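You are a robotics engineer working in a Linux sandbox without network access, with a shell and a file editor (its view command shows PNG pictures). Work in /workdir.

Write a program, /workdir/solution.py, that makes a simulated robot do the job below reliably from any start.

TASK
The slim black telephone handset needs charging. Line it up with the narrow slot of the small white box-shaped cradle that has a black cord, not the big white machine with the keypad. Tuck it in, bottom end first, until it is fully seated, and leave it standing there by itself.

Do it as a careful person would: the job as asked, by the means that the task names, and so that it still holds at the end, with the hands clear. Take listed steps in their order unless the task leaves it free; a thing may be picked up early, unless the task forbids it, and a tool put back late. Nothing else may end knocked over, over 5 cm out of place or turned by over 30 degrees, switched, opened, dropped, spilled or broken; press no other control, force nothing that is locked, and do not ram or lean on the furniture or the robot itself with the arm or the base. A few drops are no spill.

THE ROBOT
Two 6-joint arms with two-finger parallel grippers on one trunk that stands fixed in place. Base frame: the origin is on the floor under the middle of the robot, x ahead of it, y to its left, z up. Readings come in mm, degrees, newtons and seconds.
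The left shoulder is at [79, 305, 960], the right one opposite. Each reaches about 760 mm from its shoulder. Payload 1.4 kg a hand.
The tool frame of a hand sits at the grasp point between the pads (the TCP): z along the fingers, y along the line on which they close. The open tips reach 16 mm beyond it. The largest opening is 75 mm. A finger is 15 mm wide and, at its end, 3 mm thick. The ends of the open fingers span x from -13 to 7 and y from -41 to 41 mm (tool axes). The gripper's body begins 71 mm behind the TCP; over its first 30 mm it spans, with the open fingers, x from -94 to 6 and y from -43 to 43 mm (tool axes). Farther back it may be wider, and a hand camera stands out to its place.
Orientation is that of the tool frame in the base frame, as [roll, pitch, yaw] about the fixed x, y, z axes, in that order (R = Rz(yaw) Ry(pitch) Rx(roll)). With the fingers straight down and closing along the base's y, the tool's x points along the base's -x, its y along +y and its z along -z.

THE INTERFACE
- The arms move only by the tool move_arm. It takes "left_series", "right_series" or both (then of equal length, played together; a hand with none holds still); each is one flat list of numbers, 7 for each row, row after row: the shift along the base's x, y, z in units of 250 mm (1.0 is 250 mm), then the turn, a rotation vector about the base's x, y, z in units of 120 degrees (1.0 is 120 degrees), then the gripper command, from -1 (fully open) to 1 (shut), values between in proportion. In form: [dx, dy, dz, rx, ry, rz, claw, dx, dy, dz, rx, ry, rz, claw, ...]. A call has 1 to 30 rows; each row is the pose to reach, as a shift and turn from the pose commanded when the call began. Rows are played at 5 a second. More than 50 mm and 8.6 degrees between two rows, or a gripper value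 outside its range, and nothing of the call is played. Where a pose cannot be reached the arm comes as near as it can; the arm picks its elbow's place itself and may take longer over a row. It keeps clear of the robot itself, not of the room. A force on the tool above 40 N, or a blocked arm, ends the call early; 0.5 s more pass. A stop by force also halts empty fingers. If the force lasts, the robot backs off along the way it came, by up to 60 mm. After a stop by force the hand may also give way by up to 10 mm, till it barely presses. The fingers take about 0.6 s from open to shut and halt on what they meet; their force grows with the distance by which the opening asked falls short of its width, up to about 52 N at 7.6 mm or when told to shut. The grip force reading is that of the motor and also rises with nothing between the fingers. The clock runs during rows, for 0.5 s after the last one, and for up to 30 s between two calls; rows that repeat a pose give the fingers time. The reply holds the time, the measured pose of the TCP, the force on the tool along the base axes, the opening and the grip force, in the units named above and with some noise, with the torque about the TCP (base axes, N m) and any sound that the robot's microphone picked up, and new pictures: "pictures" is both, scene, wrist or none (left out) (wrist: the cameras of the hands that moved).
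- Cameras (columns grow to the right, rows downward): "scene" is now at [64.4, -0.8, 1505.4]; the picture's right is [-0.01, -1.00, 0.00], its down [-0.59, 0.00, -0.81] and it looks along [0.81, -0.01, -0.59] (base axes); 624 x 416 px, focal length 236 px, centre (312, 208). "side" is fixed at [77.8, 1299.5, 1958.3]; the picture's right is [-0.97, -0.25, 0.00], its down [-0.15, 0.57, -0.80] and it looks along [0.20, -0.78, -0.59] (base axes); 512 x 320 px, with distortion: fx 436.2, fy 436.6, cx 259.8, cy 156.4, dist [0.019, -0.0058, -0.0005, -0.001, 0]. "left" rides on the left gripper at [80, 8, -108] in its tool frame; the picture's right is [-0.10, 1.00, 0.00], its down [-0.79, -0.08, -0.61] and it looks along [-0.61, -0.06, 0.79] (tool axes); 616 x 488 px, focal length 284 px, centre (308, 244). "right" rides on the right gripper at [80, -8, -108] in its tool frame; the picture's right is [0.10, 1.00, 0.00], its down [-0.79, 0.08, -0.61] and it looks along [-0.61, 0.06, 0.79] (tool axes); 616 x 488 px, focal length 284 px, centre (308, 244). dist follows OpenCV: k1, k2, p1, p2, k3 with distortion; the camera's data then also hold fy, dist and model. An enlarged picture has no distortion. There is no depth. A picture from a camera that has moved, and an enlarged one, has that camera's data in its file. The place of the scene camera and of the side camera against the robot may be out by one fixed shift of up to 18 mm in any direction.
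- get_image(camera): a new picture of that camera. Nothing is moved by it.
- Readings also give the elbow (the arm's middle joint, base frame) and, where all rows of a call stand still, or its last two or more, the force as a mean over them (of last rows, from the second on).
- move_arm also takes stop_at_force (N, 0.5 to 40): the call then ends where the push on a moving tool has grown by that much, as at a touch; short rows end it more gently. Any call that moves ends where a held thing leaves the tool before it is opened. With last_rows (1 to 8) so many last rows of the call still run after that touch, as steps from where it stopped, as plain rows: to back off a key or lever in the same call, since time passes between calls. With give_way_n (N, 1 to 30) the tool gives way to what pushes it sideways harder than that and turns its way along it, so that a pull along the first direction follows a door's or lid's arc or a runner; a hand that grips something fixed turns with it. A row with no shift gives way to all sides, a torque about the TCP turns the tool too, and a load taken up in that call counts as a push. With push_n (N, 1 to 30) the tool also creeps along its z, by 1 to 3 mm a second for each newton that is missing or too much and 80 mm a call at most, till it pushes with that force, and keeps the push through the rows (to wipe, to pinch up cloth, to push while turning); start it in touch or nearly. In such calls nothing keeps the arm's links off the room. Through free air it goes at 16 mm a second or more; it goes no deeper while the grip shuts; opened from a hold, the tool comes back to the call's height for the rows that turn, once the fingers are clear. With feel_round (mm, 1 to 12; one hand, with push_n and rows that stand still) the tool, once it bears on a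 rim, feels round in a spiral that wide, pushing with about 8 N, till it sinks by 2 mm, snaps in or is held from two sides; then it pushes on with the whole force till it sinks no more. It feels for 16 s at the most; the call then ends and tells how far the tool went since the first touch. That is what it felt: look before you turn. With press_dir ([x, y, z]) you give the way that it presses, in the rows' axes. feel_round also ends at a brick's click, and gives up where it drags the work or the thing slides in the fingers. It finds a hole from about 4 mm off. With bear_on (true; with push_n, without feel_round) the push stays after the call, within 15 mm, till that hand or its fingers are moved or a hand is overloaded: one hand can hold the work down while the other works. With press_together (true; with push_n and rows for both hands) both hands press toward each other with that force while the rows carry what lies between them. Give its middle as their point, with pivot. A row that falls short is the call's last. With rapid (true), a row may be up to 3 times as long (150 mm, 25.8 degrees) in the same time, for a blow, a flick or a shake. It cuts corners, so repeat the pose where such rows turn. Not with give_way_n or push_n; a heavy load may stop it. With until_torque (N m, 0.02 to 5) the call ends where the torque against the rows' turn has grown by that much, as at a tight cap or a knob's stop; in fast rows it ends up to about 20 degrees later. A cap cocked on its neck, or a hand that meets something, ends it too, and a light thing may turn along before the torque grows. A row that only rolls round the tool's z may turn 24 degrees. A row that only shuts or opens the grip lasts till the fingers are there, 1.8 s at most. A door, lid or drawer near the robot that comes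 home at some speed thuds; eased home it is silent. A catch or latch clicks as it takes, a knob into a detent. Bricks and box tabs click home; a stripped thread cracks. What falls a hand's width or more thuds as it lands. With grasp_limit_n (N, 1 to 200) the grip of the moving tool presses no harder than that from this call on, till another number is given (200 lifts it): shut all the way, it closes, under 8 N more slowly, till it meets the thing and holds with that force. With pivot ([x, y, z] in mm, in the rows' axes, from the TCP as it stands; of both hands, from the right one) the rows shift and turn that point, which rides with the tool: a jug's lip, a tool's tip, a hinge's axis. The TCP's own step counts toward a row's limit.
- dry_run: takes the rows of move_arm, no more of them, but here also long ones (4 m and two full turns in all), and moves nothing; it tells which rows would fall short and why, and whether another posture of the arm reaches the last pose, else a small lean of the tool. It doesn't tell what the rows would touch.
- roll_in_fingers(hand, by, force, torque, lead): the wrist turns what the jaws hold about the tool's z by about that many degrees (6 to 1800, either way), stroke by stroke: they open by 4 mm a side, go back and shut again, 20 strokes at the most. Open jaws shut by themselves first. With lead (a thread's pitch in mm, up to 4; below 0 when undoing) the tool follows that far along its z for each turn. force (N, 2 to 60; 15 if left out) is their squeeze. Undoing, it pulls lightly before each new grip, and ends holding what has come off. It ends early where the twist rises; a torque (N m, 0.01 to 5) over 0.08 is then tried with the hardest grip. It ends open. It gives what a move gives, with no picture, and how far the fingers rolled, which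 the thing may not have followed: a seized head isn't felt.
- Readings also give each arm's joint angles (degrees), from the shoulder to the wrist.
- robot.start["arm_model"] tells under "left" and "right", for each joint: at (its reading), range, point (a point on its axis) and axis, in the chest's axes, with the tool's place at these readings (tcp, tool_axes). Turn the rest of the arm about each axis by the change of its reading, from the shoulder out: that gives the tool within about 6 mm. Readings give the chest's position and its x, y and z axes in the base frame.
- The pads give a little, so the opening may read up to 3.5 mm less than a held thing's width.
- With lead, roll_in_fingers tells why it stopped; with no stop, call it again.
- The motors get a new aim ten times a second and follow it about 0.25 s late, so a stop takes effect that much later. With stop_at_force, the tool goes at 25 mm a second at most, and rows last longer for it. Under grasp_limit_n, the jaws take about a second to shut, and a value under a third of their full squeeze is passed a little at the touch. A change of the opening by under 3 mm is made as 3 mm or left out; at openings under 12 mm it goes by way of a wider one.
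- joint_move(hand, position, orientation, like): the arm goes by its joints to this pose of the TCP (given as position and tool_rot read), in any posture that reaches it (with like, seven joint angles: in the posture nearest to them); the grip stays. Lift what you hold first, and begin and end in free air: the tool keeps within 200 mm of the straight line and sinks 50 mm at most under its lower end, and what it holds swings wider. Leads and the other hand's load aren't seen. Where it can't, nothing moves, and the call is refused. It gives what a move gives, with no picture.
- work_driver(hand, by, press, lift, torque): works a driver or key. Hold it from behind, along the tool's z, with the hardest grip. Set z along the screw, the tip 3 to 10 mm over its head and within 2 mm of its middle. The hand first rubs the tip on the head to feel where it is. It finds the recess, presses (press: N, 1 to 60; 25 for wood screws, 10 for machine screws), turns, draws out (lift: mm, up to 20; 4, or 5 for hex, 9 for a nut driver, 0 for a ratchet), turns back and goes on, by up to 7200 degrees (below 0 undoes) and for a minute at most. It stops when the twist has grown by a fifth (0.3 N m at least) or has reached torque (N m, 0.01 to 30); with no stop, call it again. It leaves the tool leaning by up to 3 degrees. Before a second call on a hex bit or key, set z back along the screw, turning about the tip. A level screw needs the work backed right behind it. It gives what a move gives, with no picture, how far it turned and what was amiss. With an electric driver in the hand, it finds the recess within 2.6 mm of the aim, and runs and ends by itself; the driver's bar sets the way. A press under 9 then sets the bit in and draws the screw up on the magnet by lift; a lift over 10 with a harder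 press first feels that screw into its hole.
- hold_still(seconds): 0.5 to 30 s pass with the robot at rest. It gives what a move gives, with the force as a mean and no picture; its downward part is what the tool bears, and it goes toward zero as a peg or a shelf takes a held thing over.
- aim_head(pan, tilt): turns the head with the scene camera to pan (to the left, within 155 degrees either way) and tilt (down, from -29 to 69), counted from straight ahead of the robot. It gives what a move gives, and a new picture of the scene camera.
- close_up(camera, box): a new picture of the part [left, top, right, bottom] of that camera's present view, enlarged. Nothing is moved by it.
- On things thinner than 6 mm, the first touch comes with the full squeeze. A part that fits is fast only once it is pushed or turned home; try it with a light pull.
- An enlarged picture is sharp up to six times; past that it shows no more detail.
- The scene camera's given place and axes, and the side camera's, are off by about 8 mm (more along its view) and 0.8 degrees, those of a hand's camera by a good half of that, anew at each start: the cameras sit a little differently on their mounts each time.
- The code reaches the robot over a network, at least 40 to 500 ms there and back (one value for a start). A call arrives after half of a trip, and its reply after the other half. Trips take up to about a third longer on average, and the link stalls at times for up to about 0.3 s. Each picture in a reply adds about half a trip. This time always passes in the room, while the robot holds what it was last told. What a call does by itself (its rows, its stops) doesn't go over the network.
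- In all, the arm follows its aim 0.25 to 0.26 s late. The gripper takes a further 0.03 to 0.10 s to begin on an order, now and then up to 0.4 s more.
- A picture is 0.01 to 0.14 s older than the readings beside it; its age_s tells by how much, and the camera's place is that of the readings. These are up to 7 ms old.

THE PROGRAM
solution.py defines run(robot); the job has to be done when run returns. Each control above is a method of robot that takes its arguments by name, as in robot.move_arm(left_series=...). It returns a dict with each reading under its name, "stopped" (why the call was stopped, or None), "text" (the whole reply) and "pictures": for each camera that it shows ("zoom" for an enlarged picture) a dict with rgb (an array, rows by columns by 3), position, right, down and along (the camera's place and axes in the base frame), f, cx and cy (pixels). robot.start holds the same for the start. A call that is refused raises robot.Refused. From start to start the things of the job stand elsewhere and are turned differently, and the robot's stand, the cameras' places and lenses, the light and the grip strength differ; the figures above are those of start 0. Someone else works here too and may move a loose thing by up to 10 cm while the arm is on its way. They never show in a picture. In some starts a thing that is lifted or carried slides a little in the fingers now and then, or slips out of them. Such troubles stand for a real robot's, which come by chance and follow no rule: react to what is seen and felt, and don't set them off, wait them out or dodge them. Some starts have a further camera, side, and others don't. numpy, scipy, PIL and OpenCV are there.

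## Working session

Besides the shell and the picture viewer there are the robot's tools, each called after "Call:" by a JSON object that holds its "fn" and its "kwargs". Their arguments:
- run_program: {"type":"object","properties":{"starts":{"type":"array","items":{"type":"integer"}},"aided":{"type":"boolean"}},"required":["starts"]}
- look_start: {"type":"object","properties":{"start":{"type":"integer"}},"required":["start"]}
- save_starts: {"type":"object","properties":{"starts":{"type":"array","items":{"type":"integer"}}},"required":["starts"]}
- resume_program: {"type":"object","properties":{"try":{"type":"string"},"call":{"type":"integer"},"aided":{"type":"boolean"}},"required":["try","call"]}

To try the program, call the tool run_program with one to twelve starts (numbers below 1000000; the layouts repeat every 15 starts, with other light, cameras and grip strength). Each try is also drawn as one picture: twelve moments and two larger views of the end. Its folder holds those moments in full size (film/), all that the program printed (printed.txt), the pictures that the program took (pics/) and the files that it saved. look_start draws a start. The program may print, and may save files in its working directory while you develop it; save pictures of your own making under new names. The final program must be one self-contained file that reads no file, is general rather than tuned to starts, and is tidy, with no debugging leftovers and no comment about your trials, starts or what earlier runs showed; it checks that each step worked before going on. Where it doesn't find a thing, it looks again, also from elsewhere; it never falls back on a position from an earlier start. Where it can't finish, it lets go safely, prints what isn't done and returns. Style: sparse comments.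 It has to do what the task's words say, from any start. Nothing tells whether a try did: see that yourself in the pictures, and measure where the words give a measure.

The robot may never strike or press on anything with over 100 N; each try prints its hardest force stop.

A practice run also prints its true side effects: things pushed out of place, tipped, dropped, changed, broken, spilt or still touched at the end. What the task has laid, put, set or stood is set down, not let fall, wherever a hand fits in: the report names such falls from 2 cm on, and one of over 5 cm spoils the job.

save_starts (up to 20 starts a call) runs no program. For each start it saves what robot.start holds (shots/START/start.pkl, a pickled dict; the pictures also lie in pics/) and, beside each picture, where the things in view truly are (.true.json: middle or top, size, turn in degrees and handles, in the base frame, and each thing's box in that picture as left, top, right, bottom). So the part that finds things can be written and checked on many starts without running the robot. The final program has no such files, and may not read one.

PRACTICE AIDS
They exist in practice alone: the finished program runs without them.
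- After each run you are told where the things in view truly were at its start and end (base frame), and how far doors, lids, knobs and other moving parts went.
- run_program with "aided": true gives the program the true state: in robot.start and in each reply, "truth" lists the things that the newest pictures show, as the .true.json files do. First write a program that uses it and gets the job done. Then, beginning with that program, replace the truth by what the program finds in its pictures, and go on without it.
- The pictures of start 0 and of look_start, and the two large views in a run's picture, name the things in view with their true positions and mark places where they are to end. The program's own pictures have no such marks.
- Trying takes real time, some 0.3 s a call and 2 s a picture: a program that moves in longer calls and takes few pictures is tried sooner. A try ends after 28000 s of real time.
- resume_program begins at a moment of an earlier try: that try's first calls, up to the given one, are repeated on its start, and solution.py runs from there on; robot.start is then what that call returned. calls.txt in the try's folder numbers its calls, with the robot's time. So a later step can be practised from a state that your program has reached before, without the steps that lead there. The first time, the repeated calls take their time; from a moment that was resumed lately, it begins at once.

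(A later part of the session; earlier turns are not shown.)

```bash
cd /workdir && ls && cat build.sh && wc -l src/*.py && cat src/f_job.py
```

```text
__pycache__
build.sh
data.py
devlog.py
exp1.py
exp2.py
exp3.py
exp4.py
exp5.py
kin.py
lib.py
mont.py
old
pics
rep.py
runs
shots
solution.py
src
start0
summ.py
t1.py
t10.py
t11.py
t12.py
t13.py
t14.py
t15.py
t16.py
t17.py
t18.py
t19.py
t2.py
t20.py
t21.py
t22.py
t23.py
t24.py
t25.py
t26.py
t27.py
t28.py
t29.py
t3.py
t30.py
t31.py
t32.py
t33.py
t34.py
t35.py
t36.py
t37.py
t38.py
t39.py
t4.py
t40.py
t41.py
t42.py
t43.py
t5.py
t6.py
t7.py
t8.py
t9.py
trk.py
vis.py
#!/bin/sh
cd /workdir
cat src/*.py > lib.py; echo 'def note(*a): pass' >> lib.py
if [ "$1" = final ]; then cat src/*.py | grep -v "^ *note(" > solution.py; else cat src/*.py devlog.py > solution.py; fi
python3 -m py_compile solution.py && wc -l solution.py
  122 src/a_geom.py
   50 src/b_kin.py
  228 src/c_vision.py
  124 src/d_arm.py
   63 src/e_eyes.py
  107 src/e_space.py
  369 src/f_job.py
 1063 total


class Job:
    def __init__(self, robot):
        self.robot, self.state = robot, dict(robot.start)
        self.arms = [Arm(self, side) for side in ("left", "right")]
        self.cameras = {name: Camera(robot, name) for name in ("scene", "left", "right")}
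        self.head = self.cameras["scene"]
        self.handset = self.cradle = self.space = None
        self.hand = self.helper = self.grip = None
        self.stations, self.skew, self.engaged = [], 0, False

    def hands(self):
        return [(HAND, arm.pose, 15) for arm in self.arms]

    def park(self):
        for arm in self.arms:
            arm.park()

    def aim_head(self, pan):
        self.head.view = View(self.robot.aim_head(pan=pan, tilt=44)["pictures"]["scene"])

    def lookouts(self):
        """Cameras aimed at the counter: first that of the head, then those of the hands."""
        self.aim_head(-3)
        yield self.head
        for arm in self.arms[::-1]:
            arm.travel(pose(pointing(-15 * arm.sign, 70), (400, 190 * arm.sign, 1190)))
            self.cameras[arm.side].look()
            yield self.cameras[arm.side]
            arm.park()

    def search(self, camera):
        """The handset and the cradle as this camera sees them, each None if it isn't found."""
        views = [camera.zoom(np.array([590, y, 980.0]), 215) for y in (-130, 190)]
        cells = cells_about((600, 30), 420, [-8])
        cells = cells[abs(cells[:, 0] - 600) <= 240]
        handset = camera.locate(HANDSET, views, STANDING, cells, self.hands())
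        blockers = self.hands() + ([] if handset is None else [(HANDSET, handset, 2)])
        cradle = camera.locate(CRADLE, views, CRADLE_TURNS, cells, blockers)
        if handset is None and cradle is not None:
            handset = camera.locate(HANDSET, views, STANDING, cells, blockers + [(CRADLE_HULL, cradle, 0)])
        return handset, cradle

    def survey(self):
        """Find the handset, the cradle and the free space on the counter."""
        self.park()
        known = None
        for camera in self.lookouts():
            handset, cradle = self.search(camera)
            if cradle is not None and known is None:
                known = level(cradle)
            if cradle is not None and handset is not None:
                break
        else:
            raise Setback(f"the {'cradle' if known is None else 'handset'} isn't in sight")
        handset = camera.grounded(handset, cradle[2, 3])
        if camera is not self.head:
            handset = alike(known, cradle) @ inv(cradle) @ handset
        handset = level(handset)
        self.park()
        views = []
        for pan in (-3, 38):
            self.aim_head(pan)
            views.append(self.head.zoom(np.array([560, 90, 960.0]), 330))
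        points = relief(*views, known[2, 3], [(HANDSET, handset, 15)])
        note('relief', points.astype('float16'))
        self.handset, self.cradle = (shifted(T, (COUNTER - known[2, 3]) * UP) for T in (handset, known))
        self.space = Space(np.r_[points, apply(self.cradle, CRADLE_TOP)])
        note('survey', self.handset, self.cradle)

    def plan(self):
        """Choose an arm and a grip; return the place to put the handset first, or None for the cradle."""
        arm, self.grip, self.skew, place, direct = Planner(self.arms, self.space).plan(self.handset, self.cradle)
        self.hand, self.helper = self.arms[arm], self.arms[1 - arm]
        if direct:
            self.cradle = alike(self.cradle, place)
        return None if direct else place

    def grasp_pose(self, back=0.0):
        return before(self.handset @ yawed(self.skew) @ self.grip, back)

    def refit(self, surveyed):
        """Tell by the hand's own camera where the hand will meet the handset."""
        view, palm = self.cameras[self.hand.side].look(), [(PALM, self.hand.pose, 2)]
        guesses = [self.handset] + [shifted(surveyed, z * UP) for z in (-15, 0, 15)]
        T = HANDSET.fit([view], [T @ yawed(angle) for T in guesses for angle in (0, 180)], (12, 12, 3, 5),
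                        (3, 1.5, 0.8), palm, self.grip_point, 3000)
        note('refit', T, HANDSET.support(view, T, palm), HANDSET.tint(view, T, palm))
        if HANDSET.trust(view, T, palm) < SURE:
            raise Setback("the handset isn't where it was")
        self.handset = shifted(self.handset, at(T, self.grip_point) - at(self.handset, self.grip_point))

    def pick_up(self):
        hand, surveyed = self.hand, self.handset
        hand.travel(self.grasp_pose(140))
        self.engaged = True
        self.refit(surveyed)
        for back in (70, 15, 0, 0):
            hand.settle(self.grasp_pose(back), 4, tries=3)
            self.refit(surveyed)
            miss = (inv(hand.pose) @ self.grasp_pose())[:3, 3]
            if (abs(miss) < (8, 4, 8)).all():
                break
        hand.set_claw(SHUT)
        width = 28 if abs(self.grip[1, 1]) > 0.5 else 50
        if abs(hand.reading("grip_width") - width - 1) > 7:
            raise Setback("the fingers didn't get a proper hold")
        self.handset = level(self.held(), self.grip_point)
        self.cradle[2, 3] = self.handset[2, 3]
        self.lift()
        if self.grip_point[2] > 145:
            raise Setback("the handset slid down to the fingertips")

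    def lift(self):
        """Raise the handset's foot well over the cradle's rim, righting it as the arm sags under the weight."""
        upright = level(self.held(), self.grip_point)
        height = (upright - self.cradle)[2, 3]
        if height < LIFT - 20:
            for share in (0.3, 0.4, 1):
                self.hand.move(shifted(upright, share * (LIFT - height) * UP) @ self.grip, 50)
            self.check_hold()

    def check_hold(self):
        view, palm, held = self.cameras[self.hand.side].look(), [(PALM, self.hand.pose, 2)], self.held()
        starts = [shifted(held, -slide * held[:3, 2]) @ yawed(angle) for slide in (0, 15, 30, 45) for angle in (0, 180)]
        T = HANDSET.fit([view], starts, (4, 6, 2, 2), (3, 1.5, 0.8), palm, self.grip_point, 1500)
        slide = (held - T)[:3, 3] @ held[:3, 2]
        note('hold', T, HANDSET.support(view, T, palm), HANDSET.tint(view, T, palm), slide)
        if HANDSET.trust(view, T, palm) > SURE and slide > 8:
            self.grip = shifted(self.grip, slide * UP)

    @property
    def grip_point(self):
        return self.grip[:3, 3]

    def held(self):
        return self.hand.pose @ inv(self.grip)

    def over_slot(self, height):
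        """The tool's pose with the handset upright and its foot that high over the cradle's base."""
        return shifted(self.cradle, height * UP) @ self.grip

    def choose_stations(self):
        """Two poses from which the free hand's camera sees the slot, clear of the working arm."""
        arm, target = self.helper, at(self.cradle, RIM * UP)
        options = np.array(list(itertools.product(range(90, 166, 5), (21, 25, 30), (420, 490, 560),
                                                  (-32, -16, 0, 16, 32))), float)
        side, rise, distance, swing = options.T
        sights = np.array([pointing(arm.sign * a, -b)[:, 2] for a, b in zip(side, rise)])
        R = np.array([pointing(a, b) for a, b in zip(arm.sign * side + 180 + swing, rise + 15)])
        tools = pose(R, target + distance[:, None] * sights - R @ LENS)
        room = arm.room(tools)
        top = self.over_slot(LIFT)
        working = self.hand.skeleton(np.array([top, self.over_slot(FLOOR), backed(top, 70)])).reshape(-1, 4)[:, :3]
        usable = (room > 2) & (tools[:, 2, 3] > CLEAR)
        for i in np.flatnonzero(usable):
            usable[i] = (gap(working, target, at(tools[i], LENS)).min() > 45
                         and norm(arm.skeleton(tools[i, None])[0, :, None, :3] - working, axis=-1).min() > 200)
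        if not usable.any():
            raise Setback("the free hand can't get a view of the cradle")
        ease = np.where(usable, 0.4 * np.minimum(room, 20) - 0.02 * distance - 0.1 * abs(swing), -np.inf)
        first = np.argmax(ease - 0.8 * side)
        apart = abs(side - side[first])
        second = np.argmax(ease + np.minimum(apart, 45))
        self.stations = [Station(tools[first]), Station(tools[second])]
        note('stations', options[first], options[second], room[first], room[second], apart[second])

    def go_to_station(self):
        self.helper.rise()
        self.helper.move(self.stations[0].tool, 130, wait=2)
        self.cameras[self.helper.side].look()

    def handset_now(self):
        return self.held() if self.hand.holding else self.handset

    def find_cradle(self):
        camera = self.cameras[self.helper.side]
        views, cells = [camera.zoom(at(self.cradle, RIM * UP), 210)], cells_about(self.cradle[:3, 3], 120)
        for stances in (turned_like(self.cradle, (-7, 0, 7)), CRADLE_TURNS):
            T = camera.locate(CRADLE, views, stances, cells, [(HAND, self.hand.pose, 0)])
            if T is not None:
                self.stations[0].cradle = alike(T, self.cradle)
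                return
        raise Setback("the cradle isn't where it was")

    def cradle_view(self):
        """A close view from the present station, with its camera placed in the cradle's own frame."""
        camera, station = self.cameras[self.helper.side], self.stations[0]
        for search in (station.cradle is None, True):
            if search:
                self.find_cradle()
            T = station.cradle
            frame = T @ inv(self.cradle)
            blockers = [(HAND, frame @ self.hand.pose, 5), (HANDSET, frame @ self.handset_now(), 4)]
            view = camera.zoom(at(T, 102 * UP), 122)
            T = CRADLE.fit([view], [T, T], (6, 3, 1.5, 2), (1.6, 0.8, 0.5), blockers, first=500)
            note('cradle_view', camera.name, T, CRADLE.support(view, T, blockers))
            if CRADLE.support(view, T, blockers) > (SURE if search else 0.88):
                station.cradle, view.T = T, inv(T) @ view.T
                return view
        raise Setback("the cradle can't be made out")

    def sight_roughly(self):
        """Tell from one wide view where the cradle is against the handset in the hand."""
        self.find_cradle()
        view, cradle = self.cameras[self.helper.side].view, self.stations[0].cradle
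        starts = [self.held(), cradle @ inv(self.cradle) @ self.held()] * 2
        blockers = [(PALM, self.helper.pose, 2), (CRADLE_HULL, cradle, 0)]
        handset = HANDSET.fit([view], starts, (15, 15, 4, 4), (5, 2.5, 1.2), blockers, first=3000)
        note('rough', cradle, handset, HANDSET.support(view, handset, blockers))
        offset = inv(cradle) @ handset
        if abs(rotvec(cradle[:3, :3] @ self.cradle[:3, :3].T)[2]) > 10:
            self.cradle = level(cradle)
        self.cradle[:3, 3] += at(self.held(), self.grip_point) - at(self.cradle @ offset, self.grip_point)

    def measure(self):
        """The handset's pose in the cradle's frame, from two sides."""
        frame = inv(self.cradle)
        guess = frame @ self.handset_now()
        blockers = [(CRADLE_HULL, np.eye(4), 0) if guess[2, 3] < RIM - 5 else (CRADLE, np.eye(4), 0),
                    (HAND, frame @ self.hand.pose, 3)]
        views = [self.cradle_view()]
        self.stations.reverse()
        self.go_to_station()
        views.append(self.cradle_view())
        starts = [guess, guess @ yawed(180)]
        for spread in ((5, 5, 3, 3), (15, 12, 4, 4)):
            T = HANDSET.fit(views, starts * 2, spread, (3, 1.5, 0.7), blockers, first=2000)
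            support = [HANDSET.support(view, T, blockers) for view in views]
            starts.append(T)
            if min(support) > 0.85:
                break
        note('measure', T, guess, support)
        if np.mean(support) < 0.6:
            raise Setback("the handset can't be made out over the cradle")
        return alike(T, guess)

    def track(self):
        """Measure, and correct the hold and the cradle's place so that they agree with it."""
        T = self.measure()
        tool = self.hand.pose
        self.cradle[:3, 3] += tool[:3, 3] - at(self.cradle @ T, self.grip_point)
        self.grip = inv(self.cradle @ T) @ tool
        return T

    def convey(self, place):
        """Bring the handset over the place, passing over whatever stands in the way."""
        self.lift()
        goal = shifted(place, LIFT * UP) @ self.grip
        way = shifted(between(self.hand.pose, goal, np.linspace(0, 1, 9)), (COUNTER - self.cradle[2, 3]) * UP)
        for height in (0, 50, 100, 150):
            tools = shifted(way, height * UP)
            handset = np.insert(apply(tools @ inv(self.grip), SPINE), 3, 25, axis=2)
            clear = self.space.clearance(np.concatenate([self.hand.skeleton(tools), handset], 1))
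            if clear.min() >= min(10, clear[0], clear[-1]):
                break
        note('convey', height, clear)
        if height:
            self.hand.move(shifted(self.hand.pose, height * UP))
            self.hand.move(shifted(goal, height * UP), 80)
        self.hand.settle(goal, 8, 80, tries=2)
        self.check_hold()

    def carry(self):
        for _ in range(3):
            self.helper.park()
            self.convey(self.cradle)
            self.choose_stations()
            self.go_to_station()
            self.sight_roughly()
            if norm((self.over_slot(LIFT) - self.hand.pose)[:2, 3]) < 45:
                return
        raise Setback("the handset didn't get over the cradle")

    def line_up(self):
        for _ in range(6):
            self.hand.settle(self.over_slot(RIM + 22), 3, 40, tries=2)
            T = self.track()
            turned = rotvec(T[:3, :3])
            if norm(T[:2, 3]) < 5 and norm(turned[:2]) < 2.5 and abs(turned[2]) < 4:
                return

    def seat(self):
        for _ in range(5):
            self.line_up()
            self.hand.lower(self.over_slot(FLOOR - 12))
            note('depth', inv(self.cradle) @ self.held())
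            if (self.held() - self.cradle)[2, 3] < FLOOR + 7:
                return
            T = self.track()
            if T[2, 3] < FLOOR + 9 and tilt(T) < 3.5:
                return
            self.hand.move(shifted(self.hand.pose, (RIM + 30 - T[2, 3]) * UP), 40)
        raise Setback("the handset doesn't go into the slot")

    def set_down(self, place):
        place = shifted(place, (self.cradle - place)[2, 3] * UP)
        if norm((self.held() - place)[:2, 3]) > 20 or (self.held()[:3, 0] @ place[:3, 0]) < 0.98:
            self.convey(place)
        self.hand.settle(shifted(place, 35 * UP) @ self.grip, 5, 40, tries=2)
        self.hand.lower(shifted(place, -70 * UP) @ self.grip)
        self.release()

    def release(self):
        self.handset = self.held()
        self.hand.set_claw(OPEN)
        self.withdraw()

    def withdraw(self):
        self.hand.move(before(self.hand.pose, 70), 50)
        self.hand.move(shifted(before(self.hand.pose, 40), 40 * UP))
        self.engaged = False

    def seated(self):
        T = self.measure()
        return abs(T[2, 3] - FLOOR) < 5 and norm(T[:2, 3]) < 10 and tilt(T) < 6

    def already_seated(self):
        if norm((self.handset - self.cradle)[:2, 3]) > 35:
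            return False
        self.handset = shifted(self.cradle, FLOOR * UP)
        self.choose_stations()
        self.go_to_station()
        seated = self.seated()
        self.helper.park()
        return seated

    def attempt(self):
        """One round from a fresh look; true if the handset stands seated at its end."""
        self.survey()
        halfway = self.plan()
        if halfway is None and self.already_seated():
            return True
        self.pick_up()
        if halfway is not None:
            self.set_down(halfway)
            return False
        self.carry()
        self.seat()
        self.release()
        return self.seated()

    def let_go(self):
        """Put the handset back where it was taken from, if it is still held, and get the hand clear."""
        if self.engaged and self.hand.holding:
            self.helper.park()
            self.set_down(self.handset)
        elif self.engaged:
            self.release()


def run(robot):
    job, done = Job(robot), False
    for _ in range(ROUNDS):
        try:
            job.let_go()
            done = done or job.attempt()
            if done:
                job.park()
                break
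        except (Setback, robot.Refused) as setback:
            print(f"Setback: {setback}.")
            note('setback', str(setback))
    else:
        with contextlib.suppress(Setback, robot.Refused):
            job.let_go()
            job.park()
    print("The handset stands in its cradle." if done else "Not done: the handset isn't seated in its cradle.")
```

```bash
cd /workdir && cat src/a_geom.py src/b_kin.py src/d_arm.py src/e_eyes.py
```

```text
"""Stand the black telephone handset in its small white charging cradle."""
import contextlib
import itertools

import cv2
import numpy as np
from numpy.linalg import inv, norm
from scipy import ndimage
from scipy.spatial.transform import Rotation

UP = np.array([0.0, 0.0, 1.0])
OPEN, SHUT = -1.0, 1.0
COUNTER = 915.0                            # height of the counter top
CLEAR = COUNTER + 235                      # a hand this high passes over all that stands there
RIM, FLOOR = 40.0, 12.0                    # of the slot, over the cradle's base
LIFT = 85.0
SQUEEZE = 18                               # newtons
LENS = np.array([80.0, 0.0, -108.0])       # a hand's camera, in the tool frame
PLAY = np.array([0.2, 0.65, 0.5, 0.65, 0.35, 0.3])   # degrees that friction holds each joint back
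SURE = 0.75                                # share of an outline that must be seen to trust it
CELL = 60
ROUNDS = 8


def unit(v):
    v = np.asarray(v, float)
    return v / np.maximum(np.linalg.norm(v, axis=-1, keepdims=True), 1e-9)


def turn(rotvec):
    return Rotation.from_rotvec(rotvec, degrees=True).as_matrix()


def rotvec(R):
    return Rotation.from_matrix(R).as_rotvec(degrees=True)


def pose(R, p):
    """4x4 poses from rotations and positions, broadcast over leading axes."""
    R, p = np.asarray(R, float), np.asarray(p, float)
    T = np.zeros(np.broadcast_shapes(R.shape[:-2], p.shape[:-1]) + (4, 4))
    T[..., :3, :3], T[..., :3, 3], T[..., 3, 3] = R, p, 1
    return T


def shifted(T, d):
    return pose(T[..., :3, :3], T[..., :3, 3] + d)


def apply(T, points):
    return points @ np.swapaxes(T[..., :3, :3], -1, -2) + T[..., None, :3, 3]


def at(T, point):
    return T[..., :3, :3] @ point + T[..., :3, 3]


def yawed(angle):
    return pose(turn(np.multiply.outer(angle, UP)), np.zeros(3))


def nudged(T, change, pivot):
    """T shifted by the first three values of change and turned about the pivot by the last three."""
    R = turn(change[..., 3:])
    return pose(R, pivot - R @ pivot + change[..., :3]) @ T


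def tilt(T):
    return np.degrees(np.arccos(np.clip(T[..., 2, 2], -1, 1)))


def offsets(A, B):
    """Shifts and rotation vectors that lead from the poses A to the poses B."""
    return B[..., :3, 3] - A[..., :3, 3], rotvec(B[..., :3, :3] @ np.swapaxes(A[..., :3, :3], -1, -2))


def between(A, B, s):
    shift, twist = offsets(A, B)
    return pose(turn(np.outer(s, twist)) @ A[:3, :3], A[:3, 3] + np.outer(s, shift))


def pointing(azimuth, dip):
    """Tool rotation with level jaws and the fingers dipping below the horizon."""
    a, d = np.radians(azimuth), np.radians(dip)
    z = np.array([np.cos(a) * np.cos(d), np.sin(a) * np.cos(d), -np.sin(d)])
    y = np.array([-np.sin(a), np.cos(a), 0])
    return np.c_[np.cross(y, z), y, z]


def heading(v):
    return np.degrees(np.arctan2(v[1], v[0]))


def gap(points, a, b):
    """Distance of points from the segments a-b."""
    ab = b - a
    s = np.clip(((points - a) * ab).sum(-1) / np.maximum((ab * ab).sum(-1), 1e-9), 0, 1)
    return np.linalg.norm(points - a - s[..., None] * ab, axis=-1)


def backed(tools, distance):
    return shifted(tools, -distance * unit(np.cross(tools[..., :3, 1], UP)))


def before(tools, distance):
    """Poses on the way in, which slants down a little more steeply than the fingers."""
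    return tools @ pose(np.eye(3), -distance * unit((0.45, 0, 1)))


def aloft(tool):
    return shifted(tool, max(CLEAR - min(tool[2, 3], at(tool, LENS)[2]), 0) * UP)


def level(T, point=np.zeros(3)):
    """T stood upright about one of its points."""
    R = yawed(heading(T[:3, 0]))[:3, :3]
    return pose(R, at(T, point) - R @ point)


def alike(T, other):
    """T or T turned half round its own axis, whichever is nearer to the other."""
    return T if T[:3, 0] @ other[:3, 0] > 0 else T @ yawed(180)
class Kinematics:
    def __init__(self, start, side):
        model = start["arm_model"][side]
        axes, origin = np.array(start["chest axes"]), np.array(start["chest position"])
        self.used = [i for i, a in enumerate(model["axis"]) if np.linalg.norm(a) > 0.5]
        self.zero = np.array(model["at"])[self.used]
        self.low, self.high = np.array(model["range"])[self.used].T + [(3, 3, 20, 3, 5, 3), (-3, -3, -5, -3, -5, -3)]
        self.points = np.array(model["point"])[self.used] @ axes + origin
        self.axes = unit(np.array(model["axis"])[self.used] @ axes)
        self.tool = pose(turn(rotvec((np.array(model["tool_axes"]) @ axes).T)),
                         np.array(model["tcp"]) @ axes + origin)

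    def forward(self, q):
        """Tool poses, joint points and joint axes for rows of joint angles."""
        T = np.tile(np.eye(4), (len(q), 1, 1))
        points, axes = [], []
        for i, (p, a) in enumerate(zip(self.points, self.axes)):
            points.append(T[:, :3, :3] @ p + T[:, :3, 3])
            axes.append(T[:, :3, :3] @ a)
            R = turn((q[:, i] - self.zero[i])[:, None] * a)
            T = T @ pose(R, p - R @ p)
        return T @ self.tool, np.stack(points, 1), np.stack(axes, 1)

    def solve(self, goals, seed=None):
        """Joint angles, and the degrees left to the nearest limit (below 0: out of reach)."""
        shape, goals = goals.shape[:-2], goals.reshape(-1, 4, 4)
        q = np.tile([0.0, 30, 90, 0, 90, 0], (len(goals), 1))
        q[:, 0] = self.axes[0, 2] * np.degrees(np.arctan2(*(goals[:, :2, 3] - self.points[0, :2]).T[::-1]))
        if seed is not None:
            q[:] = np.clip(seed, self.low, self.high)
        miss, busy = np.zeros(len(goals)), np.arange(len(goals))
        for _ in range(30):
            T, points, axes = self.forward(q[busy])
            twist = np.radians(rotvec(goals[busy, :3, :3] @ T[:, :3, :3].transpose(0, 2, 1)))
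            error = np.c_[goals[busy, :3, 3] - T[:, :3, 3], 200 * twist]
            miss[busy] = np.linalg.norm(error, axis=1)
            J = np.concatenate([np.cross(axes, T[:, None, :3, 3] - points), 200 * axes], 2)
            push = (J @ error[..., None])[..., 0]
            J[(q[busy] <= self.low) & (push < 0) | (q[busy] >= self.high) & (push > 0)] = 0
            damping = np.multiply.outer(50 + 250 * miss[busy], np.eye(6))
            step = np.degrees(np.linalg.solve(J @ J.transpose(0, 2, 1) + damping, J @ error[..., None]))[..., 0]
            step *= np.minimum(1, 25 / np.maximum(np.abs(step).max(1, keepdims=True), 1e-9))
            q[busy] = np.clip(q[busy] + step, self.low, self.high)
            busy = busy[miss[busy] > 0.2]
            if not len(busy):
                break
        room = np.minimum(q - self.low, self.high - q).min(1)
        return q.reshape(shape + (6,)), np.where(miss < 2, room, -miss).reshape(shape)




class Setback(Exception):
    """A step didn't work; the job starts over from a fresh look."""


class Arm:
    def __init__(self, job, side):
        self.job, self.side, self.claw = job, side, OPEN
        self.sign = 1 if side == "left" else -1
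        self.kinematics = Kinematics(job.state, side)
        self.rest = pose(pointing(0, 40), (340, 380 * self.sign, 1200))
        self.parked = self.raised = False
        self.play, self.way = PLAY, np.zeros(6)

    def reading(self, name):
        return self.job.state[f"{self.side}_{name}"]

    @property
    def pose(self):
        R = Rotation.from_euler("xyz", self.reading("tool_rot"), degrees=True).as_matrix()
        return pose(R, self.reading("position"))

    @property
    def joints(self):
        return np.array(self.reading("joint angles"))[self.kinematics.used]

    @property
    def holding(self):
        return self.claw == SHUT and self.reading("grip_width") > 15

    @property
    def low(self):
        return (aloft(self.pose) - self.pose)[2, 3] > 15

    def room(self, goals):
        return self.kinematics.solve(goals)[1]

    def skeleton(self, tools):
        """Balls (x, y, z, radius) along the arm and hand for each of the tool poses."""
        joints = self.kinematics.forward(self.kinematics.solve(tools)[0])[1]
        hand = apply(tools, np.array([(-44, 0, -86), (0, 0, 0), (0, 0, -108), LENS]))
        chain = np.dstack([np.concatenate([joints[:, 1:5], hand], 1),
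                           np.tile([45, 45, 40, 40, 55, 35, 20, 20], (len(tools), 1))])
        return np.concatenate([chain[:, :-1] + s * np.diff(chain, axis=1) for s in (0.25, 0.5, 0.75, 1)], 1)

    def path(self, goal):
        """Joint angles along the line to the goal, as near to it as the joints allow."""
        origin = self.kinematics.forward(self.joints[None])[0]
        line = origin @ inv(self.pose) @ between(self.pose, goal, np.linspace(0, 1, 9)[1:])
        return np.r_[self.joints[None], self.kinematics.solve(line, self.joints)[0]]

    def move(self, goal, speed=100, wait=0, split=True):
        """Ease to the goal, with a lead for the friction of each joint that turns back."""
        path, held = self.path(goal), self.holding
        way = np.where(np.ptp(path, axis=0) > 0.4 * self.play, np.sign(path[-1] - path[-2]), self.way)
        tools = self.kinematics.forward(path)[0]
        shift, twist = offsets(tools[:-1], tools[1:])
        steps = np.max([norm(shift, axis=1), 6 * norm(twist, axis=1), 3 * abs(np.diff(path, axis=0)).max(1)], axis=0)
        length = np.r_[0, np.cumsum(steps + 1e-3)]
        if length[-1] > 750 and split:
            self.move(tools[4], speed, split=False)
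            return self.move(goal, speed, wait, split=False)
        count = int(np.clip(np.ceil(5 * length[-1] / speed), 3, 30 - wait))
        progress = np.r_[0.5 - 0.5 * np.cos(np.pi * np.arange(1, count + 1) / count), np.ones(wait)]
        angles = np.array([np.interp(progress * length[-1], length, joint) for joint in path.T]).T
        lead = np.outer(progress, self.play * (way - self.way))
        shift, twist = offsets(tools[0], self.kinematics.forward(angles + lead)[0])
        reply = self.send(np.c_[shift / 250, twist / 120, np.full(len(shift), self.claw)])
        short = np.clip(path[-1] - self.joints, -1, 1)
        self.play, self.way = np.clip(self.play + 0.08 * short * (way - self.way), 0.6 * PLAY, 2.2 * PLAY), way
        self.parked = False
        note('move', self.side, (self.pose - tools[-1])[:3, 3] - (goal - tools[-1])[:3, 3], norm(tools[-1][:3, 3] - goal[:3, 3]), self.joints, self.play * 10)
        if held and (not self.holding or "left the tool" in str(reply["stopped"])):
            self.set_claw(OPEN)
            raise Setback("the handset slipped out of the fingers")
        if reply["stopped"]:
            raise Setback(f"the {self.side} arm stopped: {reply['stopped']}")

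    def send(self, rows, **options):
        reply = self.job.robot.move_arm(**{f"{self.side}_series": np.ravel(rows).tolist()}, **options)
        self.job.state.update(reply)
        return reply

    def settle(self, goal, tolerance, speed=60, tries=3):
        for _ in range(tries):
            self.move(goal, speed)
            if norm(goal[:3, 3] - self.pose[:3, 3]) < tolerance:
                break

    def lower(self, goal):
        """Sink toward the goal in short steps, till it is reached or something bears the hand."""
        pressed = 0.0
        while pressed < 9 and self.pose[2, 3] > goal[2, 3] + 2:
            height = self.pose[2, 3] - goal[2, 3]
            self.move(shifted(goal, (height - 6) * UP), 30)
            sunk = height - self.pose[2, 3] + goal[2, 3]
            pressed = pressed + 6 - sunk if sunk < 3 else 0.0

    def set_claw(self, claw):
        self.claw = claw
        self.send([[0.0] * 6 + [claw]] * 7, grasp_limit_n=SQUEEZE)

    def rise(self):
        """Get above everything on the counter."""
        if not self.raised:
            if self.pose[2, 3] < 990:
                self.move(shifted(self.pose, (1000 - self.pose[2, 3]) * UP))
            x, y, _ = self.pose[:3, 3]
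            self.move(pose(self.rest[:3, :3], (max(x, 330), y, self.rest[2, 3])), 150)
            self.raised = True
        elif self.low:
            self.move(aloft(self.pose))

    def travel(self, goal):
        self.rise()
        self.move(aloft(goal), 150)
        self.move(goal, wait=2)

    def park(self):
        if not self.parked:
            self.rise()
            self.move(self.rest, 150)
            self.parked = True


class Camera:
    def __init__(self, robot, name):
        self.robot, self.name = robot, name
        self.view = None

    def look(self):
        self.view = View(self.robot.get_image(camera=self.name)["pictures"][self.name])
        return self.view

    def zoom(self, centre, radius):
        """An enlarged view of a ball about the centre."""
        size = self.view.size
        uv = self.view.project(centre + radius * np.r_[np.eye(3), -np.eye(3)] @ self.view.T[:3, :3].T)
        low, high = np.clip(uv.min(0), 0, size), np.clip(uv.max(0), 0, size)
        span = size * np.clip(((high - low) / size).max(), 1 / 6, 0.98)
        corner = np.clip((low + high - span) / 2, 0, size - span)
        box = [int(v) for v in np.r_[corner, corner + span]]
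        return View(self.robot.close_up(camera=self.name, box=box)["pictures"]["zoom"])

    def locate(self, shape, views, stances, cells, blockers=()):
        """Scan the views for the thing, and return the likely pose that a close look confirms best."""
        hull, mistakable = (CRADLE_HULL, (0, 90)) if shape is CRADLE else (shape, (0,))
        depth, lean = (8, 0.6) if self.name == "scene" else (25, 3)
        found = [(score, T, view) for view in views for score, T in hull.scan(view, stances, cells, blockers)]
        likely = []
        for (_, T, view), angle in itertools.product(sorted(found, key=lambda item: -item[0])[:6], mistakable):
            T = hull.fit([view], [T @ yawed(angle)], (depth, 5, lean, 6), (hull.coarse, 2, 1.1), blockers, first=600)
            likely.append((shape.support(view, T, blockers) * min(shape.tint(view, T, blockers), 0.6), T))
        tried = []
        for _, T in sorted(likely, key=lambda item: -item[0]):
            if all(norm(T[:3, 3] - other[:3, 3]) > 15 for _, other in tried):
                view = self.zoom(at(T, shape.middle), shape.radius + 25)
                starts = [T, T @ yawed(180)] * 2 if shape is HANDSET else [T, T]
                T = shape.fit([view], starts, (0.6 * depth, 5, lean, 7), (2, 1, 0.6), blockers)
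                tried.append((shape.trust(view, T, blockers), T))
                note('locate', self.name, shape is HANDSET, T, shape.support(view, T, blockers), shape.tint(view, T, blockers))
                if tried[-1][0] > 0.9 or len(tried) == 3:
                    break
        support, T = max(tried, key=lambda item: item[0], default=(0, None))
        return T if support > SURE else None

    def grounded(self, T, height):
        """The handset's pose moved along the line of sight till it rests at the given height."""
        sight = T[:3, 3] - self.view.eye
        return shifted(T, sight * (height - T[2, 3]) / sight[2])


def turned_like(T, angles):
    return pose(T[:3, :3], np.zeros(3)) @ yawed(np.array(angles))


def cells_about(point, reach, heights=(-30, 0, 30)):
    steps = np.arange(-reach, reach + 1, CELL)
    return np.r_[point[:2], COUNTER] + np.array(list(itertools.product(steps, steps, heights)))


class Station:
    """A pose of the free hand, and where its camera last saw the cradle from there."""

    def __init__(self, tool):
        self.tool, self.cradle = tool, None
```

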